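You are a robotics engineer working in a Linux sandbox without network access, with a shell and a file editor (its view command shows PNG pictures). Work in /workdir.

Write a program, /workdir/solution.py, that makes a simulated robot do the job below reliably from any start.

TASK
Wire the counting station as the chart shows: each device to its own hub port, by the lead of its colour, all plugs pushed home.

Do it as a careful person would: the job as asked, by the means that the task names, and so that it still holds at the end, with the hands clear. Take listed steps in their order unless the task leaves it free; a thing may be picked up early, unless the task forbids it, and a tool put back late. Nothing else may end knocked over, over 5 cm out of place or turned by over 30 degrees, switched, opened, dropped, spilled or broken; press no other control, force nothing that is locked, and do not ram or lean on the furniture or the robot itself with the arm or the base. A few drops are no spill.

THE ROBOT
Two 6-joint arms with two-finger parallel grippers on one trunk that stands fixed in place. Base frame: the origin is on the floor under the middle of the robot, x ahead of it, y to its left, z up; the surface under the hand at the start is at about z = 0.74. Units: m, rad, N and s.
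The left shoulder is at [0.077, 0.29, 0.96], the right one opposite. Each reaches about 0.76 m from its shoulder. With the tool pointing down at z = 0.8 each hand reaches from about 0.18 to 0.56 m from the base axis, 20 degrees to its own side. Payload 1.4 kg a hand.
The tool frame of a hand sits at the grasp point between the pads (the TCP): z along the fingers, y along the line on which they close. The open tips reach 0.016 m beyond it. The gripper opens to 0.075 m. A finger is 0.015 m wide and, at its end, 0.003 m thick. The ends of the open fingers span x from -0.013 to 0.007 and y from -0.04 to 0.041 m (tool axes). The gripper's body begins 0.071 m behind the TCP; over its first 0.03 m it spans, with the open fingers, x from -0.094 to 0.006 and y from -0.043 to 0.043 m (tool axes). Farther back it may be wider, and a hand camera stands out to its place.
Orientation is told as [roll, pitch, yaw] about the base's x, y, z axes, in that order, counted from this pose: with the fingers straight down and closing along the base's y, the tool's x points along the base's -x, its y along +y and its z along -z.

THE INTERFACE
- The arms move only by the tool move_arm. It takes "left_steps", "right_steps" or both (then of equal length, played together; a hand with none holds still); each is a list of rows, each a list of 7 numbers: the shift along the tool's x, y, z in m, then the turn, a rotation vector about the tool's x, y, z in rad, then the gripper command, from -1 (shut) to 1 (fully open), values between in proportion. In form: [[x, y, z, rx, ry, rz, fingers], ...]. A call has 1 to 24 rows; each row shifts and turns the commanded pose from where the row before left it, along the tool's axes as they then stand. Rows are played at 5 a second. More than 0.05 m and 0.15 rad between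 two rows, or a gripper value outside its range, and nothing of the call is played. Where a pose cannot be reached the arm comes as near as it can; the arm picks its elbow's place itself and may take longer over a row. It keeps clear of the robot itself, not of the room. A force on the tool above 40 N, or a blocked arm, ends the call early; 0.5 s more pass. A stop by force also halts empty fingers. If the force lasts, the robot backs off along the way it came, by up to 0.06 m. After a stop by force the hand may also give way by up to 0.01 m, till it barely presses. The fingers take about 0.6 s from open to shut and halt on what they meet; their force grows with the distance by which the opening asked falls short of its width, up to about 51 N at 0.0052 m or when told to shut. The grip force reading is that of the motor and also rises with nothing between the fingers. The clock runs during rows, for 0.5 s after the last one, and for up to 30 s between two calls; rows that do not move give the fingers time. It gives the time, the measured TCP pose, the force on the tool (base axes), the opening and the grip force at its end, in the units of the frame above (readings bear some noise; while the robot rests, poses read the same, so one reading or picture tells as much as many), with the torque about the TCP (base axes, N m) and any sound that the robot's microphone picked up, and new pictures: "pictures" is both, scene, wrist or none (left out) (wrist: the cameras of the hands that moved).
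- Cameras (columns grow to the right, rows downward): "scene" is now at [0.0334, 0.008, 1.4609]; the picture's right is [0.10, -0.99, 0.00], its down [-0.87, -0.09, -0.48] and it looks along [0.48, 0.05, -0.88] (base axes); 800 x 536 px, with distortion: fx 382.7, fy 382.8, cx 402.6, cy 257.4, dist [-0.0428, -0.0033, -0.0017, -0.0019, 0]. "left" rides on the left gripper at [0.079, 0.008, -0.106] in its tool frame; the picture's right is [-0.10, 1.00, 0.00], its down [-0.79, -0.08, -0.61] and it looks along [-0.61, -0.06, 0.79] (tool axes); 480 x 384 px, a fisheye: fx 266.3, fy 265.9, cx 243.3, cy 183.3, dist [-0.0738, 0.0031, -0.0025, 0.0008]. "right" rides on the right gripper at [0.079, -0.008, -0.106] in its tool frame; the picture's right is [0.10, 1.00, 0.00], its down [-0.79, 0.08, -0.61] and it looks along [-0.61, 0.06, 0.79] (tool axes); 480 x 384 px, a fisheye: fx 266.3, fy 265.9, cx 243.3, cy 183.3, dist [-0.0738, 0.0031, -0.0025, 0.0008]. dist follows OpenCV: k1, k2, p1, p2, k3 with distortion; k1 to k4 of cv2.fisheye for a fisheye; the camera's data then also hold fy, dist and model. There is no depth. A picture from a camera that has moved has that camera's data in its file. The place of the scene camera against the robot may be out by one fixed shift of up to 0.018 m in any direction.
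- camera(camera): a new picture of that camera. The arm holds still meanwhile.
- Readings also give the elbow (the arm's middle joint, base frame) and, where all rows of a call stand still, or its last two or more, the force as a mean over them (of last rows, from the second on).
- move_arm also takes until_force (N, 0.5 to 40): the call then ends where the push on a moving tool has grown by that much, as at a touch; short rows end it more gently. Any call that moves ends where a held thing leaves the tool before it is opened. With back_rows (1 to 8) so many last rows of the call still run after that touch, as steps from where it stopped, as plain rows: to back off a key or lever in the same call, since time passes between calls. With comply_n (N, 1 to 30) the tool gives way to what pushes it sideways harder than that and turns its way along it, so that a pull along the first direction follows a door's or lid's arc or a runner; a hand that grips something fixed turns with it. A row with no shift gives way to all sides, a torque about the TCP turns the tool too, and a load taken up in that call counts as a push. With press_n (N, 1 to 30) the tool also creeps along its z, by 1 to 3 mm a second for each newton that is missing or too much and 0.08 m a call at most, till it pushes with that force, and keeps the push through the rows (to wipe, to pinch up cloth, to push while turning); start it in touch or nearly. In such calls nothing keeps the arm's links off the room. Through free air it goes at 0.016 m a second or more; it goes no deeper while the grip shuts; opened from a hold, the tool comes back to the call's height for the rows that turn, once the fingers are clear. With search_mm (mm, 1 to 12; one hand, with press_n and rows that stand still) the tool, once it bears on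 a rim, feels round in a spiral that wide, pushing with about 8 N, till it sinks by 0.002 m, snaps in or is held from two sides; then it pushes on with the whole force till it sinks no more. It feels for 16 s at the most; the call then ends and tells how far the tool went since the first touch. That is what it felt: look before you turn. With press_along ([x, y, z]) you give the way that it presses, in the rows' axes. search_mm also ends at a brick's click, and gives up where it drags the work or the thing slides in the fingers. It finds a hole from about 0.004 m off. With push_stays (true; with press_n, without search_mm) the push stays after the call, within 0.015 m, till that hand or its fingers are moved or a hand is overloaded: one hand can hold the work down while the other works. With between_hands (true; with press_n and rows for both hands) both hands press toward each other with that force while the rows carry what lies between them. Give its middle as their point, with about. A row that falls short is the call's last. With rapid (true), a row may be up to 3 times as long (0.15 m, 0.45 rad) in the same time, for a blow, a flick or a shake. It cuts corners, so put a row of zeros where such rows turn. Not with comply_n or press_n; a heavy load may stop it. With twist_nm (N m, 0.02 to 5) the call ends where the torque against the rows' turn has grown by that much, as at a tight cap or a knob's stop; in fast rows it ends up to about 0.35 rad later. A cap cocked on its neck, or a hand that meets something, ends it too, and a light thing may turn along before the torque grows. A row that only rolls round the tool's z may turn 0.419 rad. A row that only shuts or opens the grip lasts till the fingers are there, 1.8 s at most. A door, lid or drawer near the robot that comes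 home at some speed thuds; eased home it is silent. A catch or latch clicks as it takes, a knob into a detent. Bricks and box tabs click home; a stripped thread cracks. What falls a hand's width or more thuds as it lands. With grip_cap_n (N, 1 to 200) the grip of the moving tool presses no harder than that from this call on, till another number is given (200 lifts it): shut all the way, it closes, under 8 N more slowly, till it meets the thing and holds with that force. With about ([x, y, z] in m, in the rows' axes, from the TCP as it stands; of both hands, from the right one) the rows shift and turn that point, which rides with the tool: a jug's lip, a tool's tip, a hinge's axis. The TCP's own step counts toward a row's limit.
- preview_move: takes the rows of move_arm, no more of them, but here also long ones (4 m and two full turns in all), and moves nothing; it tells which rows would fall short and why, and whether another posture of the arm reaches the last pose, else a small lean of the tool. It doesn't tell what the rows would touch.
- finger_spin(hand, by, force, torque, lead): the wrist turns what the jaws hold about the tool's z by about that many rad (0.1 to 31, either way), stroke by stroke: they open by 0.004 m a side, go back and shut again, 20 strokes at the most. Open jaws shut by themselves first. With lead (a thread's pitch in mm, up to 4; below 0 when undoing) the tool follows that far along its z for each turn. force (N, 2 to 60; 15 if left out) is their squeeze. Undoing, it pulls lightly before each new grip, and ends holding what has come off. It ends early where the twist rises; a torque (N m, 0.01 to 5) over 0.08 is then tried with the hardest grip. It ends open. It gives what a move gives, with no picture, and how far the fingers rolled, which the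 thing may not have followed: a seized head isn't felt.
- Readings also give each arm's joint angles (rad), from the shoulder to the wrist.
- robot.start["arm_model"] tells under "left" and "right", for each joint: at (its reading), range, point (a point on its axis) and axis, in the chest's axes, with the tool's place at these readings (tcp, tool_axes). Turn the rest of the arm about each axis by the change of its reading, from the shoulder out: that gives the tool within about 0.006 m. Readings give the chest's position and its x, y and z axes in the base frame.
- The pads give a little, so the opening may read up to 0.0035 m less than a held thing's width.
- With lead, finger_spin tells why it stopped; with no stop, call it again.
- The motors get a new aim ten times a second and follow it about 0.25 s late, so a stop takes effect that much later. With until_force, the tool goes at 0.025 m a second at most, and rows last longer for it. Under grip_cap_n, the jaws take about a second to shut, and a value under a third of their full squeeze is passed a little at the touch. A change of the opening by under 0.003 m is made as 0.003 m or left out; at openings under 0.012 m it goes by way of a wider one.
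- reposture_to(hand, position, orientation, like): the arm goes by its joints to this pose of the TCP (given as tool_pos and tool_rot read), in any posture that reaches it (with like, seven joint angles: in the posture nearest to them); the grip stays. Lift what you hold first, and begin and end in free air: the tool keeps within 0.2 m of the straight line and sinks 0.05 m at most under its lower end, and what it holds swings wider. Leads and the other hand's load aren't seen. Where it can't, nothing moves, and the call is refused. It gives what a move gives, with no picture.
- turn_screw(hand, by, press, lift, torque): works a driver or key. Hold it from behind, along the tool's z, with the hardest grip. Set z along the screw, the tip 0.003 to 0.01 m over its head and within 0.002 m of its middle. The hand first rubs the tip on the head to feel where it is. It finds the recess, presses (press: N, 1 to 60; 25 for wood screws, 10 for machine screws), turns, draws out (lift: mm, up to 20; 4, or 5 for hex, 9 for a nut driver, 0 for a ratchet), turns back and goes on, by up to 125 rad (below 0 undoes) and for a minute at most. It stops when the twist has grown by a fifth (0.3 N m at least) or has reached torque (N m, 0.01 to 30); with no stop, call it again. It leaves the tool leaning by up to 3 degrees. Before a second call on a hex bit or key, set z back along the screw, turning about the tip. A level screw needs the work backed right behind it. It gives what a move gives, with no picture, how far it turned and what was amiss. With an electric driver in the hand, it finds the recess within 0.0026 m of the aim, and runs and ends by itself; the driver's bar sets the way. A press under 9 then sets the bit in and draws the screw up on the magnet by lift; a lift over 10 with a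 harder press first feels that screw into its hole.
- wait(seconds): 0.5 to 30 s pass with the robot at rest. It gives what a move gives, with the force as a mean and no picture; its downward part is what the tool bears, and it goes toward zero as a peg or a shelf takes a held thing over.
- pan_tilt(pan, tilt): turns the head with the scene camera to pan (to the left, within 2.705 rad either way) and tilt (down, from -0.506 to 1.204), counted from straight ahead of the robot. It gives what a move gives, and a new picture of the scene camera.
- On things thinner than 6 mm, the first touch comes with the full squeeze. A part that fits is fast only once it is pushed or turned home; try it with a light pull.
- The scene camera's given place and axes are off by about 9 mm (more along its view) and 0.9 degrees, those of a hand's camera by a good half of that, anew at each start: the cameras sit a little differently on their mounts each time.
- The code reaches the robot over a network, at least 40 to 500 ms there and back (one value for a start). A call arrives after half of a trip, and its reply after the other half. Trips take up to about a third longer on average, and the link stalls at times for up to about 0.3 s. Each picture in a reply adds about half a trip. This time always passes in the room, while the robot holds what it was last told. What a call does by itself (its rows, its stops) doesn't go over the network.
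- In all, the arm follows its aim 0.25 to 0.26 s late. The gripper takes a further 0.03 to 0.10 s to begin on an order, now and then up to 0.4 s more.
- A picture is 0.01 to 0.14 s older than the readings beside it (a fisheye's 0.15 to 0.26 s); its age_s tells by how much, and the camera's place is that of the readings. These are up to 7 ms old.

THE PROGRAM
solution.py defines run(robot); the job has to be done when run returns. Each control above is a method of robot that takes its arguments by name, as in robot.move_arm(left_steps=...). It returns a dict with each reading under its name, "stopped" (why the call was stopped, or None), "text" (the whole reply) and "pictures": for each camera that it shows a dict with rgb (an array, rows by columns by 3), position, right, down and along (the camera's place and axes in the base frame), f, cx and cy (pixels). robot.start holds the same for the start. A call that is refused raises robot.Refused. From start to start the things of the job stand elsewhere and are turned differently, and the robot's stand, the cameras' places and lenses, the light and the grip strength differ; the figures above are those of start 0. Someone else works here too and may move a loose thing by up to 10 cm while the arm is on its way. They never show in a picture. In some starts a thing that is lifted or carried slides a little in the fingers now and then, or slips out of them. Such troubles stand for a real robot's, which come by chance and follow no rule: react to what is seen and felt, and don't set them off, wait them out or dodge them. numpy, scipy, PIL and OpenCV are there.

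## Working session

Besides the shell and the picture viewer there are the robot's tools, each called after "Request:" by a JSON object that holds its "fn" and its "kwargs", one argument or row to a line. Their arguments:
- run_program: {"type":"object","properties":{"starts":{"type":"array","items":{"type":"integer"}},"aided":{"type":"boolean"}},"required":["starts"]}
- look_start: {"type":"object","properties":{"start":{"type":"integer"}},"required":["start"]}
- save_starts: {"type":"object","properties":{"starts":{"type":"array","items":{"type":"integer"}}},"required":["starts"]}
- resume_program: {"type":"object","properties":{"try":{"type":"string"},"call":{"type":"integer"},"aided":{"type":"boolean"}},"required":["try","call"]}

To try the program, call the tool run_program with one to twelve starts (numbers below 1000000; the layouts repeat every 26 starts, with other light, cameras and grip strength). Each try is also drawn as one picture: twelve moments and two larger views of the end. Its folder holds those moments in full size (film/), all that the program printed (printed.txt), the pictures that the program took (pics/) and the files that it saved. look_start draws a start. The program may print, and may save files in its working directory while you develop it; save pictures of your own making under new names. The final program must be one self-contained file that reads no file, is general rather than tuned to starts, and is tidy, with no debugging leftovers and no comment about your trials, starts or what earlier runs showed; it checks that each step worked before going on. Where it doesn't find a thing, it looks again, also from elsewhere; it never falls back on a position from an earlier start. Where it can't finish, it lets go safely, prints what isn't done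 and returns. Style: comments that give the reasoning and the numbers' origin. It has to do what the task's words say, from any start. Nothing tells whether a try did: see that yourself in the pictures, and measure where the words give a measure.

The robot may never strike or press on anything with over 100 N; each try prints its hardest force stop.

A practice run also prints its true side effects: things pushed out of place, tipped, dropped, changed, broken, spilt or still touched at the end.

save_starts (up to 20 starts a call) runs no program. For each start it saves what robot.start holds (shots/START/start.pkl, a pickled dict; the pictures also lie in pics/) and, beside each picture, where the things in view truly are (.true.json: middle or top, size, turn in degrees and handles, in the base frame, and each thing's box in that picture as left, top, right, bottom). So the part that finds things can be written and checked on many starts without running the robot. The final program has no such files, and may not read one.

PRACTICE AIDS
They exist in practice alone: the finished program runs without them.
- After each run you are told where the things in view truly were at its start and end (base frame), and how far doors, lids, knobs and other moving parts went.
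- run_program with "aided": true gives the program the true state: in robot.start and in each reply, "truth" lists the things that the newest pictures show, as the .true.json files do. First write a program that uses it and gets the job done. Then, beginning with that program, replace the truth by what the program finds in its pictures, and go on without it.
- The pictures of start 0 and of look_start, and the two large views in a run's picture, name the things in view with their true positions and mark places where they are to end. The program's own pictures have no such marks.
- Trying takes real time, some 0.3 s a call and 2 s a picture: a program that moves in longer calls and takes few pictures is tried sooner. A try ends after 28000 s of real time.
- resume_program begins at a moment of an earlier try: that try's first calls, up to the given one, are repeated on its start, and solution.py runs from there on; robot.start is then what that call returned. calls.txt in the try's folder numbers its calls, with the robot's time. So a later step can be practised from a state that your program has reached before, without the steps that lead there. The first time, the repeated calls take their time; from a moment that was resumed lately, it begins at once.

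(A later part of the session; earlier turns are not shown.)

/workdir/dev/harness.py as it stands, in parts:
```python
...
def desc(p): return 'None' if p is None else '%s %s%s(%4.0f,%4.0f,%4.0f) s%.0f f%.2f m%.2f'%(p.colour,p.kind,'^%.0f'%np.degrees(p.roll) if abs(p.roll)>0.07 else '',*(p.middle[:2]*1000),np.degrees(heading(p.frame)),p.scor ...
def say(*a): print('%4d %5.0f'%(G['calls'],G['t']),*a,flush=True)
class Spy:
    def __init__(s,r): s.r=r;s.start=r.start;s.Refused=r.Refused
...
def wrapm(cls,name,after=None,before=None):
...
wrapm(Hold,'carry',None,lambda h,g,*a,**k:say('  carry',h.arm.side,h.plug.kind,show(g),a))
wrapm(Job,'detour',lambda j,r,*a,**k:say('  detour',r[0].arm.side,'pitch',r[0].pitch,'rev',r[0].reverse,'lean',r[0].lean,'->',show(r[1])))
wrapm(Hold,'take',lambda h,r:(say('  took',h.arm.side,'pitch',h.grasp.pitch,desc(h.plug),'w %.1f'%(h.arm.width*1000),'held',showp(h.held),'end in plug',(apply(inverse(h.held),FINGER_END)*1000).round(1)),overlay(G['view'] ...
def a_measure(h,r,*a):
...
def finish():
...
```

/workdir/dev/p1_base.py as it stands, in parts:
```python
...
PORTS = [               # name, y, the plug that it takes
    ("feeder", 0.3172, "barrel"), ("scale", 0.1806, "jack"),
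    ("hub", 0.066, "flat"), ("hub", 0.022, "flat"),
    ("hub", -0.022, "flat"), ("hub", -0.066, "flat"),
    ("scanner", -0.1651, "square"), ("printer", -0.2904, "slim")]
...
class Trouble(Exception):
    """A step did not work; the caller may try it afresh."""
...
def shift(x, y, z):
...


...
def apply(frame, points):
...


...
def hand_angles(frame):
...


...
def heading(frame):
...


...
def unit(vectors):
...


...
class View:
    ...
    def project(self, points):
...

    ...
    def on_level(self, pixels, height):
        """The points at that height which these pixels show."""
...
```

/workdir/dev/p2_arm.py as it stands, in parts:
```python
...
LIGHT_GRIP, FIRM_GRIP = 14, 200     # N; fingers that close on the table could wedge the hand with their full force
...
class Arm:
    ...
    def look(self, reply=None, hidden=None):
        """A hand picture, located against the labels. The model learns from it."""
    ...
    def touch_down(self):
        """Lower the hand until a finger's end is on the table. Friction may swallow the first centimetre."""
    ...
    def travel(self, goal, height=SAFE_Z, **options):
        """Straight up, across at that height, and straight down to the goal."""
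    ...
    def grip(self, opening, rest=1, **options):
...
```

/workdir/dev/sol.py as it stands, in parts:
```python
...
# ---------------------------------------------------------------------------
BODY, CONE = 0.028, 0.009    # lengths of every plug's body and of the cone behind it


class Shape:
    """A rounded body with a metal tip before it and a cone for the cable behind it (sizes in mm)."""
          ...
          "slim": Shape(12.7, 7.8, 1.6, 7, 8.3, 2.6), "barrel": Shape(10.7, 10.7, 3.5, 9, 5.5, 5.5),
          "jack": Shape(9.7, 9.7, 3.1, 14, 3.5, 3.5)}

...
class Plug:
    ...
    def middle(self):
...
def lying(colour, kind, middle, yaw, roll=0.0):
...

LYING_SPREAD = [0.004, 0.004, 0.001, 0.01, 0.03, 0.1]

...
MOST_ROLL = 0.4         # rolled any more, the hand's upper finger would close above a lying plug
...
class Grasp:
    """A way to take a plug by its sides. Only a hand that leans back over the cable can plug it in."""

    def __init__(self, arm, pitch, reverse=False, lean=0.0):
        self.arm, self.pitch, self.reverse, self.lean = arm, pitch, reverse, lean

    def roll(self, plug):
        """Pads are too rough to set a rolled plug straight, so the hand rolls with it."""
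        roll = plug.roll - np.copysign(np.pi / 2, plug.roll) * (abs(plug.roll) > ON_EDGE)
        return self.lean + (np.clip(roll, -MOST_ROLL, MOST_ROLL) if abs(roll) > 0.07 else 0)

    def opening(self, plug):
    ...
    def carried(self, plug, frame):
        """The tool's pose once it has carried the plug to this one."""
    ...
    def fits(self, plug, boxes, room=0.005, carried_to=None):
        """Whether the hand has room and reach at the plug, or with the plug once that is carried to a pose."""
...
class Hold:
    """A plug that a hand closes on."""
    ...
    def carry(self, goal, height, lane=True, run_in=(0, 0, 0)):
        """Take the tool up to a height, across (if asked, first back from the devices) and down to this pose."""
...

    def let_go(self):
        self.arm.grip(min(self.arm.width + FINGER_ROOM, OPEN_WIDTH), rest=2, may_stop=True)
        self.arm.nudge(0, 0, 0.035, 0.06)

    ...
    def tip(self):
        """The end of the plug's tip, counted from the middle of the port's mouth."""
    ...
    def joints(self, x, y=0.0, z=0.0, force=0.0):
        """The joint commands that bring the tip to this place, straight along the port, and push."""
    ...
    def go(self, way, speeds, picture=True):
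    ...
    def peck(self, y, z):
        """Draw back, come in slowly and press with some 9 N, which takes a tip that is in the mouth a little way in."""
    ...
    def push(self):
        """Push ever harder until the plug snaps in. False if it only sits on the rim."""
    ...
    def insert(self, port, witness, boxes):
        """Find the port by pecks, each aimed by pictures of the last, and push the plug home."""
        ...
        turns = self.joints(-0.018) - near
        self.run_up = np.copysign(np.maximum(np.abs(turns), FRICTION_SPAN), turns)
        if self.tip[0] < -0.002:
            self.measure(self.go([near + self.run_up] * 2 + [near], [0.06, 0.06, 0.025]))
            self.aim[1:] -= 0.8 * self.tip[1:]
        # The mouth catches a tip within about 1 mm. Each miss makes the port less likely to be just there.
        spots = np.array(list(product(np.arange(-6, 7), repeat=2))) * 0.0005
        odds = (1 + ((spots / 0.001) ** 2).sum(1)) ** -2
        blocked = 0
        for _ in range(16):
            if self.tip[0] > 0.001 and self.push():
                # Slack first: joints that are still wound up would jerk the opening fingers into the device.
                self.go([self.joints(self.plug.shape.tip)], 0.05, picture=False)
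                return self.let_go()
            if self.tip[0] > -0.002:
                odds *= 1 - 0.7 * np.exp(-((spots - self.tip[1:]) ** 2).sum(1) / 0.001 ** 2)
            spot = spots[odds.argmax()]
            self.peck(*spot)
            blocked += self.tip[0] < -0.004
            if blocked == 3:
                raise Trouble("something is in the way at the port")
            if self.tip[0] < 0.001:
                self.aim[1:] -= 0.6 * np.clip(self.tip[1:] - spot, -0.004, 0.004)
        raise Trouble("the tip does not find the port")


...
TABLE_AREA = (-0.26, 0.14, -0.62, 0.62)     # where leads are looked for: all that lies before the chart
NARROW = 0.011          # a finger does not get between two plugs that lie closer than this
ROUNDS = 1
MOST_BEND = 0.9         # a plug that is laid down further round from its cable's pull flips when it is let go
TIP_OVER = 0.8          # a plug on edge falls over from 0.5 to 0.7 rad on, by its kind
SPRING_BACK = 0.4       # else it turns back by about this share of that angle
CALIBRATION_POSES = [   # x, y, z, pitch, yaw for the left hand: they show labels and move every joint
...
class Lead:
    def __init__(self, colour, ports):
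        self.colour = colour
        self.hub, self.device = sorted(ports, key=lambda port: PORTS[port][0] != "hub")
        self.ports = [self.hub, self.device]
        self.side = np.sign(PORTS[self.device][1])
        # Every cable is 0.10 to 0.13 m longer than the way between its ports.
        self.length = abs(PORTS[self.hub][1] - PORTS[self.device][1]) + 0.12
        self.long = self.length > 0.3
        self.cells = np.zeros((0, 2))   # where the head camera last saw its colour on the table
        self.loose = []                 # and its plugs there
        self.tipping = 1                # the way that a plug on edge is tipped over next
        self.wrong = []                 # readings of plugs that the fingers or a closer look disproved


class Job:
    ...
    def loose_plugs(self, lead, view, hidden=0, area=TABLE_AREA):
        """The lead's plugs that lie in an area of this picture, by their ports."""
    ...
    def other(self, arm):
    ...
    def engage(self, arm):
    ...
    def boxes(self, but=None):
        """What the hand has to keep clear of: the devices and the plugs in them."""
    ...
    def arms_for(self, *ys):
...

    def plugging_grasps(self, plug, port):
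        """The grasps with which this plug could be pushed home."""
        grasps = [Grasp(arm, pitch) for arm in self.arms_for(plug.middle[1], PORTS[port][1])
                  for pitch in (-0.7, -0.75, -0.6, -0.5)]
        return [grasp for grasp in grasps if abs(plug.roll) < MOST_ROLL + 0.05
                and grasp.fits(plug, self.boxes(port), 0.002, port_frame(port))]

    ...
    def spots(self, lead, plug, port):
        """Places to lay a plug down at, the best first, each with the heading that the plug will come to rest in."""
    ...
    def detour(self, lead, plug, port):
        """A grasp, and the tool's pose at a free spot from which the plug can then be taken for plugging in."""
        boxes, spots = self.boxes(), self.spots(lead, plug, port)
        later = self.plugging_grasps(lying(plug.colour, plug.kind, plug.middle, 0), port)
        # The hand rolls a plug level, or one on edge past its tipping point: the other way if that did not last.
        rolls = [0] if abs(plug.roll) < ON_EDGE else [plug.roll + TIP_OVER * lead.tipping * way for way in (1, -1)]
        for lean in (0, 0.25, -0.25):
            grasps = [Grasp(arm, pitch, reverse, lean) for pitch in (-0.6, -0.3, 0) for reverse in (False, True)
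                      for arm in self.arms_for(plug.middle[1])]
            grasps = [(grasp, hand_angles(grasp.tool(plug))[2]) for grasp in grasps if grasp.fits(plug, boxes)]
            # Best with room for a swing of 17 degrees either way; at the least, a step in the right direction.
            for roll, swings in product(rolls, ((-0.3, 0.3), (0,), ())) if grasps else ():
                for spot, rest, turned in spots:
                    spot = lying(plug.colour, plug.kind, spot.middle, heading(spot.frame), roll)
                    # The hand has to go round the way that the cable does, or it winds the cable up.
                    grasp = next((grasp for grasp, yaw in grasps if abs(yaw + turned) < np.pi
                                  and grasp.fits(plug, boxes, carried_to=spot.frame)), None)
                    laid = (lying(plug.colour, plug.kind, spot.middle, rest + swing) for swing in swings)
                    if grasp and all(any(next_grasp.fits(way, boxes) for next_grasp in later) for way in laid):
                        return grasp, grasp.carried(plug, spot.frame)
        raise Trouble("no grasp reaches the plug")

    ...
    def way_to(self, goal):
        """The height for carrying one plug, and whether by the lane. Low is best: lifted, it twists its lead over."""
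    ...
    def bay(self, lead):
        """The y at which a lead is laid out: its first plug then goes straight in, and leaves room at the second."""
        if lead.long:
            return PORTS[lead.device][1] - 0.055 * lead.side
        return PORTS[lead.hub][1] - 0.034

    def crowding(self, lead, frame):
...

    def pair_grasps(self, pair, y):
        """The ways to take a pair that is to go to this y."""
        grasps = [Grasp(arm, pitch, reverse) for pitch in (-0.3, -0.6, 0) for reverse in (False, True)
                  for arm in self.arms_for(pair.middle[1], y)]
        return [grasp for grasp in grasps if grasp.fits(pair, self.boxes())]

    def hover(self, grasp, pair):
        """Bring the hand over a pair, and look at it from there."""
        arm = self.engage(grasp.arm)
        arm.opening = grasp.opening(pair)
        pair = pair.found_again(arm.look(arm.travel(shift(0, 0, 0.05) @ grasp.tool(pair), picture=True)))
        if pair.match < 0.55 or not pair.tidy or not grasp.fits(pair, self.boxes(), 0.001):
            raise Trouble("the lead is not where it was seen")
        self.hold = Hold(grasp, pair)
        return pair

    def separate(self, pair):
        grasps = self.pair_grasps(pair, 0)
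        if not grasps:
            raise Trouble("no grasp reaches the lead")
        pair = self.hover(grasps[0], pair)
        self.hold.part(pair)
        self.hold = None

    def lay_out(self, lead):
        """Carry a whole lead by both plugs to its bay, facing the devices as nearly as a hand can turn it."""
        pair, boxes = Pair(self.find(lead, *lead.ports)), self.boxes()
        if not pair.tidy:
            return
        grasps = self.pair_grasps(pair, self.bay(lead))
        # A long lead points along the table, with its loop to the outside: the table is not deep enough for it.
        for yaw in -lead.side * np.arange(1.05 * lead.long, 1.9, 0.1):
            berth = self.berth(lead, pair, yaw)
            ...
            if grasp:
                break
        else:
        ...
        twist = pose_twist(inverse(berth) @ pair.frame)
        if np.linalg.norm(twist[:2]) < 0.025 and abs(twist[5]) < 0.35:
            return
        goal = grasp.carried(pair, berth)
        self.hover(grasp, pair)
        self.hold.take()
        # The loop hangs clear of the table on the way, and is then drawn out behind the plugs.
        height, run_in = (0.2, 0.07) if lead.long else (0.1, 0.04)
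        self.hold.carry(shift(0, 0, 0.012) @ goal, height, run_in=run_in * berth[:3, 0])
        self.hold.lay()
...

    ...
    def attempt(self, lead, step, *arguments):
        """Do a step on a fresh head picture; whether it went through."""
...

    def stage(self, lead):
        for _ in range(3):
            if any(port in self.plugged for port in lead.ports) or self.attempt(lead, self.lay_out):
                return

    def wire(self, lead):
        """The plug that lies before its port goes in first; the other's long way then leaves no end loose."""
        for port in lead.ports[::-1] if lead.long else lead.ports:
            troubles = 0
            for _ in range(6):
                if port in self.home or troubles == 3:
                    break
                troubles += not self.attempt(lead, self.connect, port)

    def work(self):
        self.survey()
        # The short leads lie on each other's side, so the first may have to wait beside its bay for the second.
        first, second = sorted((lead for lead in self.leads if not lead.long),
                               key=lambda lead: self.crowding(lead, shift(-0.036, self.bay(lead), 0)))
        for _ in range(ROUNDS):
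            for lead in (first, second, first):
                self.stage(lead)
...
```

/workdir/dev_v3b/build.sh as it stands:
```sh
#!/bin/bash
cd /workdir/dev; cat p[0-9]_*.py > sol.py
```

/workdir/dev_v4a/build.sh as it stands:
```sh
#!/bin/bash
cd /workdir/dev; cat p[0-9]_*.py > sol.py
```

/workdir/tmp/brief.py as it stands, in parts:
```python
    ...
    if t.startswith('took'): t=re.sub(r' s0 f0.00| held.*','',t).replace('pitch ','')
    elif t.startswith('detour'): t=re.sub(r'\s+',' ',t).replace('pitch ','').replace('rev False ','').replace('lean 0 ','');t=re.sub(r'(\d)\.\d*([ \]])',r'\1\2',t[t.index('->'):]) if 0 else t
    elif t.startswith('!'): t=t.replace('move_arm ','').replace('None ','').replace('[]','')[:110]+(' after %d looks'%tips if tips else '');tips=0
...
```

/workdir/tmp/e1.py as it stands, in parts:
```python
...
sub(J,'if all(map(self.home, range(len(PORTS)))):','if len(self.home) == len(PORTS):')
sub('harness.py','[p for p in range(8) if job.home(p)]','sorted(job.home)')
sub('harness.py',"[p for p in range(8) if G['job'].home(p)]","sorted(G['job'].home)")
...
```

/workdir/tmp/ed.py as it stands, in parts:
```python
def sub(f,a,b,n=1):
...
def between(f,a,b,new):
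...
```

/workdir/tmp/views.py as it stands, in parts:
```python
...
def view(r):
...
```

```bash
cd /workdir; for s in 0 1 2 4; do echo == $s; python3 tmp/brief.py 028_start$s; grep -h 'inspect' runs/028_start$s/log.txt | awk '{printf "%s:%s:%s ", $1,$4,$6}'; echo; done; python3 tmp/tops.py 028_start0 0 18
```

```text
== 0
26 took right -0.3 blue pair( -94, -28,  90) m0.95 w 26.4
47 took left -0.6 red pair( -88, 136,-109) m0.93 w 31.2
70 took right -0.7 red flat( -35, -84,  -5) m0.92 w 15.8
82 ! snap  after 4 looks
97 took right -0.7 red square( -32,-121,  -7) m0.83 w 13.9
111 ! snap  after 5 looks
127 took left -0.7 blue flat( -31,  56,  -2) m0.82 w 15.8
141 ! snap  after 5 looks
157 took left -0.7 blue jack( -40,   8, -12) m0.77 w 8.8
171 ! stopped in row 18 (left hand): the arm was blocked; the commanded pose is now the measured one snap  after 5 looks
185 took right 0 yellow pair(-119,-351, 166) m0.93 w 29.5
201 detour right -0.6 -> [ -81.8 -446. 14.6] [ 51.3 -23.2 -82.6]
208 took right -0.7 yellow slim( -67,-228,  80) m0.93 w 11.9
220 ! snap  after 4 looks
235 took right -0.7 yellow flat(-113,-226,  74) m0.97 w 15.8
251 ! snap  after 6 looks
264 took left -0.6 green pair( -61, 327, 161) m0.88 w 27.3
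281 detour left -0.6 -> [-113.7 249.2 17. ] [ 0. -34.4 -68.1]
287 took left -0.6 green barrel(-115, 250, -96) m0.95 w 9.9
301 took left -0.75 green barrel(-112, 241, -80) m0.79 w 9.9
315 ! snap  after 5 looks
325 detour left -0.6 rev True lean 0.25 -> [-136.7 57.5 20.4] [-17.2 -33.2 63.8]
331 took left -0.6 green flat( -30, 262,-109) m0.93 w 16.5
332 ! stopped in row 4 (left hand): the held thing left the tool; the commanded pose is now the measured one 
332 green lead: the left arm stopped (stopped in row 4 (left hand): the held thing left the tool; the commanded pose is now the measured one)
337 green lead: no grasp reaches the plug
347 END home [0, 1, 2, 4, 5, 6, 7] cpu 47 MB 203
88:5:-0.2 118:6:-0.0 147:2:-0.2 177:1:-0.7 226:7:-0.9 257:4:0.2 322:0:-1.0 339:0:-0.8 339:1:-1.0 340:2:-0.2 340:3:marks 343:4:-0.0 343:5:0.0 344:6:-0.1 344:7:-0.4 
== 1
25 took right -0.3 blue pair(-140, -51,  94) m0.96 w 26.5
45 took left -0.6 red pair(-137, 122,-126) m0.93 w 31.1
68 took right -0.7 red flat( -37, -87,  -5) m0.94 w 15.9
80 ! snap  after 4 looks
95 took right -0.7 red square( -32,-122,  -7) m0.80 w 13.8
112 ! stopped in row 19 (right hand): the arm was blocked; the commanded pose is now the measured one snap  after 6 looks
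127 took left -0.7 blue flat( -33,  57,  -0) m0.91 w 15.9
141 ! snap  after 5 looks
158 took left -0.7 blue jack( -33,  14,  -5) m0.75 w 8.6
170 ! snap  after 4 looks
184 took right 0 yellow pair( -91,-437,-177) m0.96 w 29.4
206 took right -0.7 yellow slim^4( -64,-240,  67) m0.87 w 11.6
218 ! snap  after 4 looks
233 took right -0.7 yellow flat(-108,-221,  63) m0.97 w 15.9
245 ! snap  after 4 looks
259 took left 0 green pair( -71, 456, 163) m0.89 w 27.3
281 took left -0.75 green barrel(-109, 245, -71) m0.88 w 9.7
293 ! snap  after 4 looks
309 took left -0.7 green flat( -66, 262, -68) m0.63 w 15.9
321 ! snap  after 4 looks
336 END home [0, 1, 2, 3, 4, 5, 6, 7] cpu 38 MB 195
86:5:0.2 118:6:0.5 148:2:-0.3 176:1:-0.7 224:7:0.6 251:4:0.1 299:0:-2.2 327:3:-0.7 328:0:-1.1 328:1:-1.7 329:2:-0.2 329:3:-0.7 332:4:-0.1 332:5:0.1 333:6:0.4 333:7:0.1 
== 2
26 took right -0.3 blue pair(-134, -15, 119) m0.94 w 26.5
49 took left -0.6 red pair(-131,  85,-125) m0.93 w 31.1
72 took left -0.6 blue pair( -32,   6,   2) m0.92 w 26.1
93 took right -0.7 red flat( -38, -88,  -5) m0.96 w 15.8
105 ! snap  after 4 looks
120 took right -0.7 red square( -33,-124,  -8) m0.84 w 13.9
134 ! snap  after 5 looks
150 took left -0.7 blue flat( -48,  53,  -5) m0.83 w 15.8
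162 ! snap  after 4 looks
177 took left -0.7 blue jack( -38,  13,  -7) m0.85 w 8.8
191 ! snap  after 5 looks
205 took right 0 yellow pair(-120,-431,-148) m0.93 w 29.3
226 took right -0.7 yellow slim( -62,-242,  67) m0.90 w 11.9
240 ! stopped in row 18 (right hand): the arm was blocked; the commanded pose is now the measured one snap  after 5 looks
255 took right -0.7 yellow flat(-106,-216,  64) m0.95 w 15.8
267 ! snap  after 4 looks
281 took left -0.6 green pair( -73, 331, 169) m0.71 w 27.2
303 took left -0.75 green barrel(-114, 249, -93) m0.96 w 9.7
315 ! snap  after 4 looks
324 detour left 0 lean 0.25 -> [-93.8 223.9 20.4] [ 14.4 -0. -74.1]
330 took left 0 green flat( -51, 237,-113) m0.95 w 16.9
339 detour left 0 -> [-90. 210. 17.] [ 0. 0. -80.8]
345 took left 0 green flat( -80, 208,-117) m0.78 w 16.0
353 detour left -0.3 -> [-90.8 214.9 17.8] [ 0. -17.2 -80.7]
359 took left -0.3 green flat( -86, 199,-118) m0.81 w 15.8
373 took left -0.5 green flat( -90, 197,-117) m0.77 w 15.8
386 ! snap  after 4 looks
401 END home [0, 1, 2, 3, 4, 5, 6, 7] cpu 49 MB 194
111:5:0.1 141:6:0.4 168:2:-0.1 198:1:-0.2 246:7:0.2 273:4:0.3 321:0:-1.8 392:3:-0.3 393:0:-0.4 393:1:-0.9 394:2:-0.0 394:3:-0.5 397:4:-0.3 397:5:0.2 398:6:-0.1 398:7:-0.1 
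== 4
28 took left -0.6 red pair(-136,  63, -85) m0.87 w 31.1
50 took right -0.3 blue pair( -64,-172, 106) m0.88 w 26.2
74 took right -0.7 red flat( -35, -88,  -5) m0.83 w 15.7
143 red lead: the tip does not find the port
159 took right -0.7 red flat( -41, -67,  -1) m0.91 w 15.7
171 ! snap  after 37 looks
185 took right -0.7 red square( -33,-123,  -7) m0.82 w 13.6
202 ! stopped in row 19 (right hand): the arm was blocked; the commanded pose is now the measured one snap  after 6 looks
217 took left -0.7 blue flat( -69,  38, -52) m0.87 w 15.7
229 ! snap  after 4 looks
244 took left -0.7 blue jack( -86, -14, -43) m0.89 w 8.8
258 ! snap  after 5 looks
273 took right 0 yellow pair(-100,-291,-142) m0.95 w 29.4
290 detour right 0 rev True -> [ -77.6 -446. 14.6] [-45.8 0. 89.6]
300 took right -0.7 yellow slim( -74,-233,  94) m0.86 w 11.5
312 ! snap  after 4 looks
327 took right -0.7 yellow flat(-105,-217,  98) m0.88 w 15.7
341 ! snap  after 5 looks
355 took left -0.6 green pair( -45, 419, 150) m0.73 w 26.9
377 took left -0.75 green barrel(-112, 249, -89) m0.94 w 9.8
389 ! snap  after 4 looks
408 took left -0.7 green flat( -69, 251, -92) m0.56 w 15.7
420 ! snap  after 4 looks
435 END home [0, 1, 2, 3, 4, 5, 6, 7] cpu 55 MB 196
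177:5:-0.1 208:6:0.4 235:2:-0.3 265:1:-0.2 318:7:0.5 347:4:0.1 395:0:-0.8 426:3:-0.1 427:0:0.3 427:1:-0.9 428:2:-0.5 428:3:-0.1 431:4:-0.2 431:5:-0.1 432:6:0.1 432:7:0.4 
14 distinct
```

View /workdir/tmp/a.png

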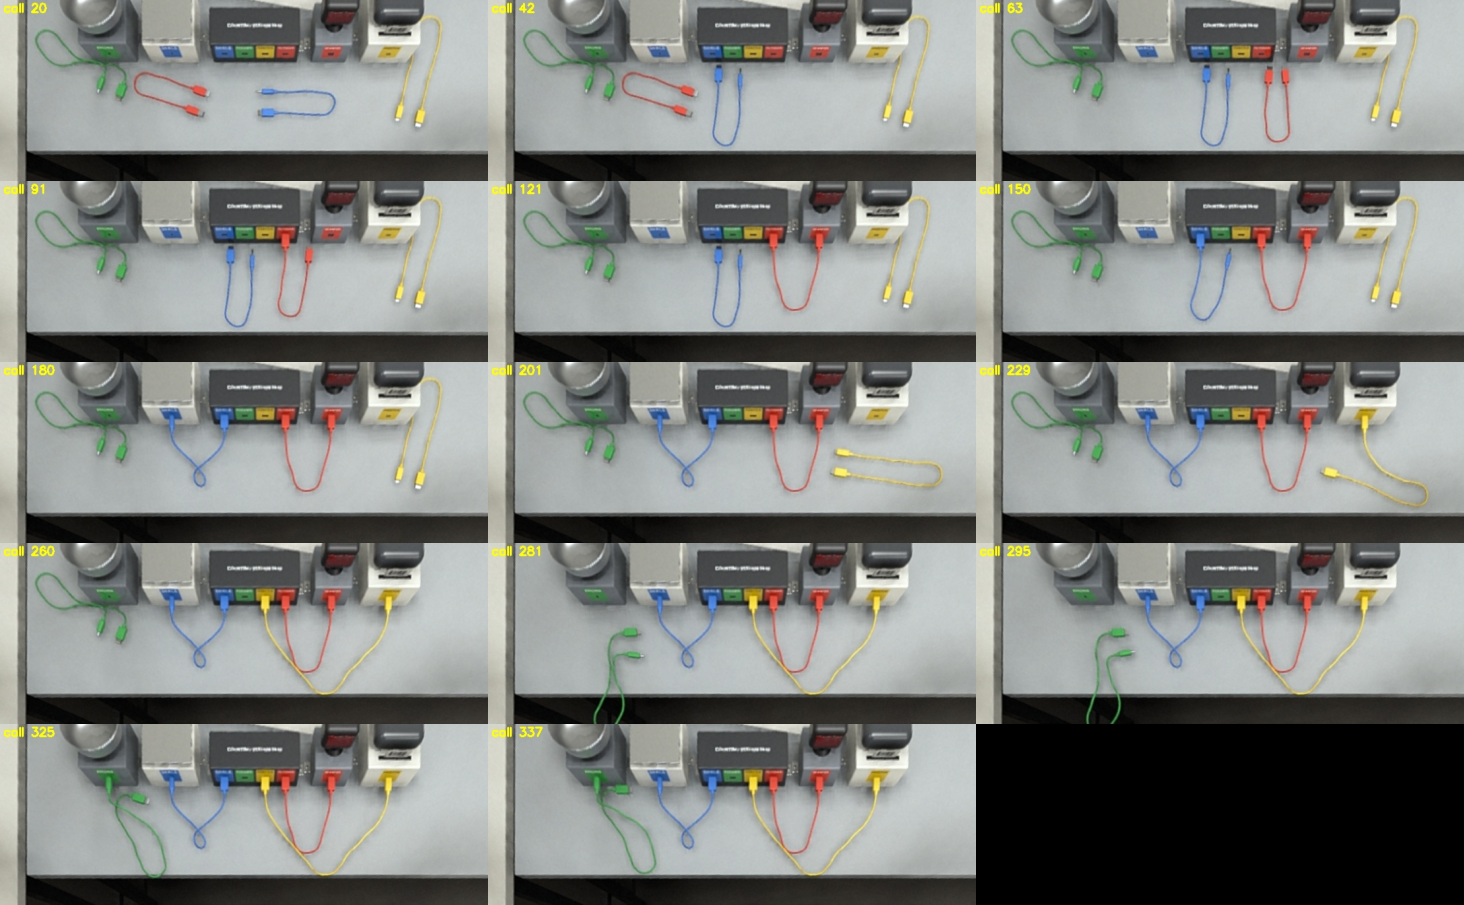

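```bash
cd /workdir; awk '$1+0>=258' runs/028_start0/log.txt | cut -c1-160; awk '$1+0>=74 && $1+0<=172' runs/028_start4/log.txt | cut -c1-150; awk '$1+0>=196 && $1+0<=208' runs/028_start0/log.txt | cut -c1-160
```

```text
 260   507 SURVEY home [1, 2, 4, 5, 6, 7]
 260   507   sees radi green flat( -65, 304, 159) s433 f0.72 m0.84 green barrel( -49, 350, 159) s269 f0.65 m0.72
 261   513   hover green flat( -68, 306, 162) s0 f0.00 m0.96 tilt -1 off [-2.4  1.5 -0.5] marks 199
 261   513   hover green barrel( -53, 352, 161) s0 f0.00 m0.93 tilt 3 off [-4.5  1.9  0.2] marks 199
 261   513   pair green pair( -61, 327, 161) s0 f0.00 m0.93 w 62.2 gap 34.6 True
 264   523   took left pitch -0.6 green pair( -61, 327, 161) s0 f0.00 m0.88 w 27.3 held [13.8  0.   4.7] [-180.    34.7   -0. ] end in plug [-13.7  -0.   -4.3]
 264   523   carry left pair [-94.9 256.3  29. ] [  0.  -34.4  91.2] (0.2,)
 270   537   part green flat( -86, 259, -96) s0 f0.00 m0.96 green barrel(-103, 262, -85) s0 f0.00 m0.90 gap 3.9
 281   552 SURVEY home [1, 2, 4, 5, 6, 7]
 281   552   sees radi green flat( -64, 256, -86) s429 f0.69 m0.92 green barrel(-115, 252, -97) s263 f0.66 m0.81
 281   552   detour left pitch -0.6 rev False lean 0 -> [-113.7  249.2   17. ] [  0.  -34.4 -68.1]
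 282   559   hover green barrel(-116, 250, -96) s0 f0.00 m0.91 tilt 1 off [-0.9 -1.7  1.2] marks 144
 287   567   took left pitch -0.6 green barrel(-115, 250, -96) s0 f0.00 m0.95 w 9.9 held [-12.9   0.   21. ] [180.  -30.1 180. ] end in plug [-18.    0.   -4.7]
 287   567   carry left barrel [-113.7  249.2   32. ] [  0.  -34.4 -68.1] (0.048, False)
 295   577 SURVEY home [1, 2, 4, 5, 6, 7]
 295   577   sees radi green flat( -64, 257, -89) s424 f0.69 m0.91 green barrel(-111, 242, -81) s244 f0.58 m0.80
 296   584   hover green barrel(-112, 241, -79) s0 f0.00 m0.85 tilt -3 off [-0.6 -1.  -0.1] marks 165
 301   591   took left pitch -0.75 green barrel(-112, 241, -80) s0 f0.00 m0.79 w 9.9 held [-12.2   0.   27.7] [180. -45. 180.] end in plug [-20.4   0.   -3.9]
 301   591   carry left barrel [-55.2 317.2  44.9] [  0. -45.   0.] (0.048, False)
 306   601     tip barrel [-18.7  -0.6  -2.4] rpy [ 0.2  3.3 -0.4] m0.86 end [-21.1  -4.3] p-48.1 F [-1. -1.  0.] marks 107
 308   604     tip barrel [-3.9  0.8 -0.2] rpy [ 0.1 -0.2 -0. ] m0.75 end [-21.3  -4. ] p-47.7 F [ 0.  0. -1.] marks 97
 310   608     tip barrel [ 2.2  0.2 -1. ] rpy [0.3 0.8 0. ] m0.80 end [-21.   -3.9] p-48.6 F [-7.  0.  0.] marks 90
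 312   612     tip barrel [ 4.   0.3 -1. ] rpy [0.2 0.2 0.2] m0.72 end [-20.8  -3.9] p-48.7 F [-0. -1. -2.] marks 90
 314   618     tip barrel [ 6.2  0.3 -0.8] rpy [ 0.3 -0.3 -0. ] m0.76 end [-20.9  -3.9] p-48.3 F [ 0.  0. -3.] marks 92
 315   624    ! move_arm None snap []
 322   638   inspect 0 x -1.0 m0.93 marks 183
 325   641 SURVEY home [0, 1, 2, 4, 5, 6, 7]
 325   641   sees radi green flat( -29, 265,-107) s430 f0.72 m0.89
 325   641   detour left pitch -0.6 rev True lean 0.25 -> [-136.7   57.5   20.4] [-17.2 -33.2  63.8]
 326   649   hover green flat( -30, 262,-108) s0 f0.00 m0.98 tilt 1 off [-0.9 -2.5 -0.2] marks 76
 331   657   took left pitch -0.6 green flat( -30, 262,-109) s0 f0.00 m0.93 w 16.5 held [15.4  0.   9.6] [180.   35.4   0. ] end in plug [-12.2   0.    0.8]
 331   657   carry left flat [-136.7   57.5   35.4] [-17.2 -33.2  63.8] (0.085, True)
 332   658    ! move_arm stopped in row 4 (left hand): the held thing left the tool; the commanded pose is now the measured one None []
 337   665 SURVEY home [0, 1, 2, 4, 5, 6, 7]
 337   665   sees radi green flat( -10, 275, -88) s472 f0.77 m0.88
 338   665 SURVEY home [0, 1, 2, 4, 5, 6, 7]
 338   665   sees radi green flat( -10, 275, -87) s464 f0.77 m0.87
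 339   670   inspect 0 x -0.8 m0.75 marks 223
 339   670   inspect 1 x -1.0 m0.97 marks 223
 340   672   inspect 2 x -0.2 m0.87 marks 294
 340   672   inspect 3 none marks 294
 343   681   inspect 4 x -0.0 m0.94 marks 333
 343   681   inspect 5 x 0.0 m0.90 marks 333
 344   683   inspect 6 x -0.1 m0.97 marks 227
 344   683   inspect 7 x -0.4 m0.96 marks 227
 347   687 SURVEY home [0, 1, 2, 4, 5, 6, 7]
 347   687 END home [0, 1, 2, 4, 5, 6, 7] cpu 47 MB 203
  74   144   took right pitch -0.7 red flat( -35, -88,  -5) s0 f0.00 m0.83 w 15.7 held [-11.9   0.   25.4] [180.  -41.3 180. ] end in plug [-18.9   0.
  74   144   carry right flat [-52.7 -66.   45.2] [  0.  -41.3   0. ] (0.048, False)
  79   149     tip flat [-18.6  -1.6  -0.8] rpy [-0.1  0.  -0.4] m0.63 end [-18.7  -3.9] p-41.1 F [-0. -0.  1.] marks 200
  81   152     tip flat [-2.8  2.1  1.6] rpy [0.4 0.6 0.1] m0.65 end [-19.6  -4. ] p-41.8 F [-1.  0.  0.] marks 173
  83   156     tip flat [ 1.1 -2.5 -2.4] rpy [0.1 0.9 0. ] m0.71 end [-19.6  -3.8] p-42.5 F [-5.  1. -1.] marks 171
  85   158     tip flat [ 0.9 -2.6 -2.5] rpy [ 0.3  0.4 -0.3] m0.59 end [-19.8  -3.7] p-42.5 F [-2.  0. -0.] marks 171
  87   163     tip flat [ 1.3 -2.9 -0.2] rpy [-0.2  0.5  0. ] m0.67 end [-20.   -3.9] p-42.6 F [-7. -1. -0.] marks 176
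  89   166     tip flat [ 1.6 -2.8 -0.2] rpy [ 0.   0.3 -0.3] m0.71 end [-20.2  -4.1] p-42.6 F [-2.  0.  0.] marks 174
  91   170     tip flat [ 1.6 -2.7  0.5] rpy [-0.3  0.  -0. ] m0.75 end [-20.3  -4.1] p-42.6 F [-8. -1.  2.] marks 175
  93   173     tip flat [ 1.2 -2.7 -0.1] rpy [-0.1  1.  -0.3] m0.71 end [-19.8  -4.2] p-43.4 F [-5. -1.  2.] marks 172
  95   177     tip flat [ 1.5 -3.4 -0.4] rpy [-0.1 -1.3 -0.1] m0.73 end [-20.3  -4. ] p-42.1 F [-7. -0.  1.] marks 172
  97   180     tip flat [ 1.9 -3.3  0. ] rpy [-0.7 -0.4 -0.1] m0.78 end [-20.8  -4.2] p-41.9 F [-2.  1.  0.] marks 172
  99   184     tip flat [ 2.3 -2.5 -0.4] rpy [-0.1 -0.1 -0.1] m0.79 end [-21.1  -4. ] p-41.9 F [-8. -0.  1.] marks 176
 101   187     tip flat [ 2.3 -2.5 -0.7] rpy [ 0.1  0.2 -0.2] m0.79 end [-21.1  -3.9] p-42.1 F [-3.  0. -0.] marks 175
 103   191     tip flat [ 2.  -2.7 -0.3] rpy [-0.   1.3 -0. ] m0.75 end [-20.8  -4.2] p-43.2 F [-7.  1.  1.] marks 174
 105   194     tip flat [ 2.2 -2.8 -0.9] rpy [ 0.   0.1 -0. ] m0.71 end [-20.7  -3.9] p-42.8 F [-4.  0.  1.] marks 172
 107   198     tip flat [ 2.  -2.9  0.2] rpy [-0.1  0.1 -0. ] m0.73 end [-20.8  -4. ] p-42.9 F [-7. -1.  2.] marks 178
 109   201     tip flat [ 1.7 -3.   0.2] rpy [-0.2  0.2 -0.3] m0.75 end [-20.5  -4.1] p-43.0 F [-4. -0.  1.] marks 178
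 111   206     tip flat [ 1.9 -2.8  0.7] rpy [ 0.  -0.1 -0.2] m0.76 end [-20.5  -4.1] p-43.0 F [-8. -0.  3.] marks 177
 113   208     tip flat [ 1.8 -2.8  0.3] rpy [-0.1  0.4 -0.2] m0.77 end [-20.4  -4. ] p-43.4 F [-5.  0.  1.] marks 178
 115   212     tip flat [ 1.7 -5.1 -0.6] rpy [-0.2  0.8 -0.2] m0.71 end [-20.2  -4.1] p-43.9 F [-6. -1. -1.] marks 180
 117   215     tip flat [ 1.6 -5.  -0.6] rpy [-0.3  0.9 -0.3] m0.72 end [-20.   -4.3] p-44.3 F [-2. -0.  1.] marks 176
 119   220     tip flat [ 1.4 -3.   0.2] rpy [-0.2 -0.5 -0.1] m0.75 end [-20.   -4.2] p-43.4 F [-6. -0. -1.] marks 177
 121   222     tip flat [ 1.3 -3.1  0.3] rpy [-0.2 -0.6 -0.5] m0.75 end [-20.   -4.2] p-43.2 F [-4. -0. -0.] marks 179
 123   227     tip flat [ 1.3 -4.3 -1.6] rpy [-0.3  0.1 -0.1] m0.71 end [-20.   -4.1] p-43.1 F [-6.  0. -0.] marks 177
 125   230     tip flat [ 1.4 -4.3 -1.7] rpy [-0.1  0.1 -0.3] m0.71 end [-19.9  -4. ] p-43.0 F [-3.  0. -0.] marks 176
 127   234     tip flat [ 1.5 -3.4  0. ] rpy [-0.1  0.4 -0.1] m0.72 end [-20.2  -4.2] p-43.4 F [-8. -0.  1.] marks 176
 129   237     tip flat [ 1.3 -3.4 -0.2] rpy [-0.   0.4 -0.2] m0.70 end [-19.9  -4.2] p-43.6 F [-4.  0.  0.] marks 175
 131   241     tip flat [ 1.5 -2.9  1.2] rpy [-0.2 -0.2  0.1] m0.72 end [-20.   -4.1] p-43.3 F [-9.  1.  3.] marks 176
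 133   244     tip flat [ 1.8 -2.8  1.1] rpy [ 0.4 -0.5 -0.4] m0.74 end [-20.4  -4. ] p-42.9 F [-3.  1.  0.] marks 177
 135   248     tip flat [ 1.3 -4.   2.6] rpy [ 0.  -0.5 -0.3] m0.80 end [-19.8  -4.2] p-42.8 F [-9. -0.  3.] marks 179
 137   251     tip flat [ 1.8 -4.   1.1] rpy [-0.3  0.1 -0.4] m0.83 end [-20.5  -4.1] p-43.0 F [-3. -0.  0.] marks 176
 139   255     tip flat [ 1.5 -4.2  2. ] rpy [-0.  -0.2 -0.3] m0.79 end [-20.   -4.2] p-43.0 F [-9. -1.  3.] marks 175
 141   258     tip flat [ 2.  -4.1  1.3] rpy [-0.2  0.6 -0.5] m0.81 end [-20.4  -4.1] p-43.9 F [-4.  0.  0.] marks 179
 143   262     tip flat [ 1.3 -3.5  0.5] rpy [-0.2  0.2 -0.3] m0.68 end [-19.9  -4.3] p-44.1 F [-7.  0.  0.] marks 174
 153   278 SURVEY home []
 153   278   sees radi red flat( -38, -67,  -2) s463 f0.86 m0.81 red square( -32,-122,  -7) s445 f0.84 m0.95
 154   283   hover red flat( -40, -67,  -2) s0 f0.00 m0.81 tilt -2 off [-1.4 -0.1  0. ] marks 311
 159   290   took right pitch -0.7 red flat( -41, -67,  -1) s0 f0.00 m0.91 w 15.7 held [-10.1   0.   23.9] [180. -44. 180.] end in plug [-16.4   0.   
 159   290   carry right flat [-50.9 -66.   44.2] [  0. -44.   0.] (0.048, False)
 164   296     tip flat [-14.8  -3.2   1.2] rpy [-0.2  1.3 -0.7] m0.70 end [-18.   -4.8] p-45.1 F [-0. -0.  1.] marks 197
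 166   298     tip flat [-6.2  1.6  0.1] rpy [0.2 0.1 0.1] m0.47 end [-18.   -4.7] p-44.9 F [-1. -1. -1.] marks 173
 168   303     tip flat [ 2.5 -0.6 -0.3] rpy [-0.  -0.5  0.2] m0.72 end [-18.4  -4.3] p-44.5 F [-8. -1.  1.] marks 176
 170   306     tip flat [ 3.9 -0.4 -0.3] rpy [ 0.5 -0.   0.1] m0.66 end [-18.8  -4.2] p-44.6 F [-4.  1. -0.] marks 174
 171   310    ! move_arm None snap []
 201   390 SURVEY home [1, 2, 5, 6]
 201   390   sees radi yellow flat(-110,-218,  80) s387 f0.59 m0.95 yellow slim^-90( -66,-225,  80) s269 f0.62 m0.91
 201   390   detour right pitch -0.6 rev False lean 0 -> [ -81.8 -446.    14.6] [ 51.3 -23.2 -82.6]
 202   396   hover yellow slim( -66,-226,  80) s0 f0.00 m0.94 tilt -1 off [ 0.  -1.7 -2.3] marks 100
 203   398   hover yellow slim( -66,-227,  81) s0 f0.00 m0.96 tilt -1 off [-0.2 -0.5  0.1] marks 111
 208   406   took right pitch -0.7 yellow slim( -67,-228,  80) s0 f0.00 m0.93 w 11.9 held [-11.2   0.   24.5] [180.  -40.3 180. ] end in plug [-17.8   0.   -4. 
 208   406   carry right slim [ -49.3 -290.4   45.5] [  0.  -40.3   0. ] (0.048, False)
```

```bash
cd /workdir; rm -rf dev_v4a; cp -r dev dev_v4b; cat > tmp/e2.py <<'E'
import sys;sys.path.insert(0,'/workdir/tmp')
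from ed import *
sub(H,'''    def __init__(self, arm, pitch, reverse=False, lean=0.0):
        self.arm, self.pitch, self.reverse, self.lean = arm, pitch, reverse, lean''','''    def __init__(self, arm, pitch, reverse=False):
        self.arm, self.pitch, self.reverse = arm, pitch, reverse''')
sub(H,'return self.lean + (np.clip(roll, -MOST_ROLL, MOST_ROLL) if abs(roll) > 0.07 else 0)','return np.clip(roll, -MOST_ROLL, MOST_ROLL) if abs(roll) > 0.07 else 0')
between(H,'        blocked = 0\n','        raise Trouble("the tip does not find','''        spot, blocked = None, 0
        for count in range(1, 17):
            # A tip that seems to be on the rim is pushed now and then too, since its depth may be misread.
            if self.tip[0] > (0.001 if count % 4 else -0.002) and self.push():
                # Slack first: joints that are still wound up would jerk the opening fingers into the device.
                self.go([self.joints(self.plug.shape.tip)], 0.05, picture=False)
                return self.let_go()
            if spot is not None:
                self.aim[1:] -= 0.6 * np.clip(self.tip[1:] - spot, -0.004, 0.004)
                odds *= 1 - 0.7 * np.exp(-((spots - self.tip[1:]) ** 2).sum(1) / 0.001 ** 2)
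            spot = spots[odds.argmax()]
            self.peck(*spot)
            blocked += self.tip[0] < -0.004
            if blocked == 3:
                raise Trouble("something is in the way at the port")
''')
sub(P,'''"jack": Shape(9.7, 9.7, 3.1, 14, 3.5, 3.5)}''','''"jack": Shape(9.7, 9.7, 3.1, 14, 3.5, 3.5),
          "cable": Shape(16, 4, 2, 0, 0, 0)}      # a piece of cable, as wide as its place is uncertain''')
sub(P,'''LYING_SPREAD = [0.004, 0.004, 0.001, 0.01, 0.03, 0.1]''','''def trace(cells, start, ahead):
    """Points 1 cm apart along a cable, for as far as it shows. It goes straight on at crossings and over short gaps."""
    path = [start]
    while len(path) < 45:
        gaps = cells - path[-1]
        lengths, straight = np.linalg.norm(gaps, axis=1), unit(gaps) @ ahead
        near = (lengths > 0.008) & (lengths < 0.035) & (straight > 0.7)
        if not near.any():
            break
        step = unit(gaps[near][np.argmax((straight - 20 * lengths)[near])])
        path.append(path[-1] + 0.01 * step)
        ahead = unit(ahead + 2 * step)
    return np.array(path)''')
sub(P,'''BODY, CONE = 0.028, 0.009    # lengths of every plug's body and of the cone behind it
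''','''BODY, CONE = 0.028, 0.009    # lengths of every plug's body and of the cone behind it
LYING_SPREAD = [0.004, 0.004, 0.001, 0.01, 0.03, 0.1]   # how far off a silhouette's match leaves a plug's pose
''')
sub(J,'ROUNDS = 1\n','ROUNDS = 3\n')
sub(J,'SPRING_BACK = 0.4 ','SPRING_BACK = 0.7 ')
sub(J,'''        self.tipping = 1 ''','''        self.staged = False             # whether it lies as well as a carry by both plugs can make it
        self.tipping = 1 ''')
between(J,'        for lean in (0, 0.25, -0.25):','        raise Trouble("no grasp reaches the plug")','''        grasps = [(grasp, hand_angles(grasp.tool(plug))[2]) for grasp in self.grasps(plug)]
        # Best with room for a swing of 17 degrees either way; at the least, a step in the right direction.
        for roll, swings in product(rolls, ((-0.3, 0.3), (0,), ())) if grasps else ():
            for spot, rest, turned in spots:
                spot = lying(plug.colour, plug.kind, spot.middle, heading(spot.frame), roll)
                # The hand has to go round the way that the cable does, or it winds the cable up.
                grasp = next((grasp for grasp, yaw in grasps if abs(yaw + turned) < np.pi
                              and grasp.fits(plug, boxes, carried_to=spot.frame)), None)
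                laid = (lying(plug.colour, plug.kind, spot.middle, rest + swing) for swing in swings)
                if grasp and all(any(next_grasp.fits(way, boxes) for next_grasp in later) for way in laid):
                    return grasp, grasp.carried(plug, spot.frame)
''')
between(J,'    def pair_grasps(self','    def hover(self','')
sub(J,'''    def plugging_grasps(self''','''    def grasps(self, plug, y=0.0):
        """All ways to take a plug or a pair; first those of the hand that is nearer to it and to this y."""
        grasps = [Grasp(arm, pitch, reverse) for pitch in (-0.3, -0.6, 0) for reverse in (False, True)
                  for arm in self.arms_for(plug.middle[1], y)]
        return [grasp for grasp in grasps if grasp.fits(plug, self.boxes())]

    def plugging_grasps(self''')
sub(J,'self.pair_grasps(pair, 0)','self.grasps(pair)')
sub(J,'self.pair_grasps(pair, self.bay(lead))','self.grasps(pair, self.bay(lead))')
sub(J,'''        if lead.long:
            return PORTS[lead.device][1] - 0.055 * lead.side
        return PORTS[lead.hub][1] - 0.034
''','''        return PORTS[lead.device][1] + 0.034 if lead.long else PORTS[lead.hub][1] - 0.034
''')
sub(J,'''        if not pair.tidy:
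            return
''','''        if not pair.tidy:
            lead.staged = True
            return
''')
sub(J,'''        # A long lead points along the table, with its loop to the outside: the table is not deep enough for it.
        for yaw in -lead.side * np.arange(1.05 * lead.long, 1.9, 0.1):''','''        # A long lead lies aslant, with its loop to the outside: the table is not deep enough for it.
        for yaw in -lead.side * np.arange(0.5 * lead.long, 1.9, 0.1):''')
sub(J,'''abs(twist[5]) < 0.35:
            return
''','''abs(twist[5]) < 0.35:
            lead.staged = True
            return
''')
sub(J,'height, run_in = (0.2, 0.07) if lead.long else (0.1, 0.04)','height, run_in = (0.2, 0.07) if lead.long and abs(twist[5]) > 1.2 else (0.1, 0.04)')
sub(J,'''    def let_go(self):
        """After trouble''','''    def cable_of(self, lead, plug):
        """The course of a plug's cable in the head picture."""
        back = apply(plug.frame, [[-BODY - CONE, 0, 0], [0, 0, 0]])
        start, front = self.view.on_level(self.view.project(back), 0.004)[:, :2]
        return trace(lead.cells, start, unit(start - front))

    def haul(self, lead, port):
        """A grasp on the cable near a plug that the fingers do not get at, and a shift that draws the plug into the open."""
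        plugs = {**self.loose_plugs(lead, self.view), **self.plugged}
        plug, mate = plugs[port], plugs[sum(lead.ports) - port]
        if plug and plug.middle[0] > TABLE_EDGE:
            path = self.cable_of(lead, plug)
            rests, source = BODY / 2 + CONE + 0.01 * np.arange(len(path)), plug.middle[:2]
        elif mate:      # it hangs over the table's edge or lies hidden: follow the cable from its other end
            path = self.cable_of(lead, mate)
            path = path[:np.argmax(np.r_[path[:, 0], -1] < TABLE_EDGE)][::-1]
            rests, source = lead.length - 0.01 * np.arange(len(path))[::-1], path[:1]
        else:
            raise Trouble("the lead is not in sight")
        others = cKDTree(np.concatenate([other.cells for other in self.leads if other is not lead] + [[[1.0, 0]]]))
        goals = np.array(list(product(np.arange(-0.17, -0.04, 0.02), np.arange(-0.44, 0.45, 0.02))))
        for before, point, after, rest in zip(path, path[1:], path[2:], rests[1:]):
            cable = lying(lead.colour, "cable", point, np.arctan2(*(before - after)[::-1]))
            grasps = self.grasps(cable) if others.query(point)[0] > 0.02 and rest > 0.04 else []
            # The plug trails the fingers. It should come to lie in the open, facing the devices.
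            ends = goals + rest * unit(source - goals)
            costs = (np.abs(ends[:, 0] + 0.09) + np.maximum(0, np.abs(ends[:, 1]) - 0.42)
                     + np.maximum(0, 0.03 - others.query(ends)[0]) + 0.1 * np.linalg.norm(goals - point, axis=1)
                     - 0.02 * unit(source - goals)[:, 0])
            free = np.linalg.norm(goals - source, axis=1) > rest + 0.03
            if mate in self.plugged.values():   # never so far that the cable tugs at its other end
                anchor = apply(mate.frame, [-BODY - CONE, 0, 0])[:2]
                free &= np.linalg.norm(goals - anchor, axis=1) < lead.length - rest - 0.04
            for goal, grasp in product(goals[free][np.argsort(costs[free])][:20], grasps):
                move = shift(*(goal - point), 0.01)
                if grasp.fits(cable, self.boxes(), carried_to=move @ cable.frame):
                    return grasp, cable, move
        raise Trouble("no grasp reaches the cable")

    def tug(self, lead, port):
        grasp, cable, move = self.haul(lead, port)
        arm, tool = self.engage(grasp.arm), grasp.tool(cable)
        arm.opening, arm.squeeze = grasp.opening(cable), LIGHT_GRIP
        arm.look(arm.travel(shift(0, 0, 0.04) @ tool, picture=True))
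        self.hold = Hold(grasp, cable)
        arm.move(shift(0, 0, 0.012) @ tool, speed=0.1)
        arm.touch_down()
        arm.grip(0, rest=6)
        arm.travel(move @ tool, self.way_to(move @ tool)[0], speed=0.1)
        lead.wrong.clear()
        self.let_go()

    def let_go(self):
        """After trouble''')
sub(J,'NARROW = ','TABLE_EDGE = -0.195     # 1 cm short of the table\'s front edge\nNARROW = ')
between(J,'    def stage(self, lead):','    def work(self)','''    def stage(self, lead):
        """A wrist turns too little for a long lead to get there in one carry."""
        lead.staged = any(port in self.plugged for port in lead.ports)
        for _ in range(4):
            if not lead.staged:
                self.attempt(lead, self.lay_out)

    def wire(self, lead):
        """The plug that lies before its port goes in first; the other's long way then leaves no end loose."""
        for port in lead.ports[::-1] if lead.long else lead.ports:
            troubles = 0
            for _ in range(9):
                if port in self.home:
                    break
                # What failed twice will fail again, unless the plug comes to lie differently.
                if troubles == 2 and port not in self.plugged:
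                    self.attempt(lead, self.tug, port)
                    troubles = 0
                troubles += not self.attempt(lead, self.connect, port)

''')
sub('harness.py',"r[0].reverse,'lean',r[0].lean,","r[0].reverse,")
sub('harness.py',"wrapm(Hold,'take',","wrapm(Job,'haul',lambda j,r,*a:say('  haul',r[0].arm.side,'pitch',r[0].pitch,'rev',r[0].reverse,desc(r[1]),'by',(r[2][:3,3]*1000).round()))\nwrapm(Hold,'take',")
E
python3 tmp/e2.py && bash dev/build.sh; sed -i "s/elif t.startswith('detour')/elif t.startswith(('detour','haul'))/" tmp/brief.py; cat tmp/plan3.py | head -30; for s in 0 1 2 4 5 6; do python3 tmp/tops.py 023_start$s 0 1 x; done
```

```text
import sys,pickle,time;sys.path.insert(0,'/workdir/dev')
import os;os.chdir('/workdir/tmp')
from harness import *
job,_=pickle.load(open('/workdir/runs/017_start3/cp_203.pkl','rb'))
for l in job.leads: l.tipping=1
L={l.colour:l for l in job.leads}
def t(c,k,x,y,h,aside=False,roll=0):
    l=L[c];port=[p for p in l.ports if PORTS[p][2]==k][0];p=lying(c,k,(x/1000,y/1000),np.radians(h),roll);t0=time.time()
    g=None if aside else job.direct_grasp(p,port)
    print(desc(p),'direct',g and (g.arm.side,g.pitch))
    if not g:
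        try: job.detour(l,p,port,aside)
        except Trouble as e: print(e)
    print('   %.1fs'%(time.time()-t0))
for r in (1.5,-1.5,0.8):
  for tp in (1,-1):
    L['yellow'].tipping=tp
    t('yellow','flat',-127,-14,109,roll=r)
t('yellow','slim',-92,-361,-50,roll=1.5)
t('yellow','slim',-190,-100,0)
t('yellow','slim',-170,-100,90)
t('yellow','slim',-12,-240,90)
t('yellow','slim',-20,-290,180)
t('yellow','slim',30,-222,0)
t('yellow','slim',60,-450,0)
37 distinct
11 distinct
13 distinct
15 distinct
18 distinct
11 distinct
```

```bash
cd /workdir; cat > tmp/res.sh <<'E'
#!/bin/bash
# res.sh RUN CALL "code"
cat > /workdir/solution.py <<EOF
import sys; sys.path.insert(0,'/workdir/dev')
from harness import *
def run(robot):
    try:
        job=start(robot,'/workdir/runs/$1/cp_$(printf %03d $2).pkl');L={l.colour:l for l in job.leads}
        $3
    finally: finish()
EOF
E
chmod +x tmp/res.sh; tmp/res.sh 028_start0 337 "job.wire(L['green']);job.survey()"; cat solution.py
```

```text
import sys; sys.path.insert(0,'/workdir/dev')
from harness import *
def run(robot):
    try:
        job=start(robot,'/workdir/runs/028_start0/cp_337.pkl');L={l.colour:l for l in job.leads}
        job.wire(L['green']);job.survey()
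    finally: finish()
```

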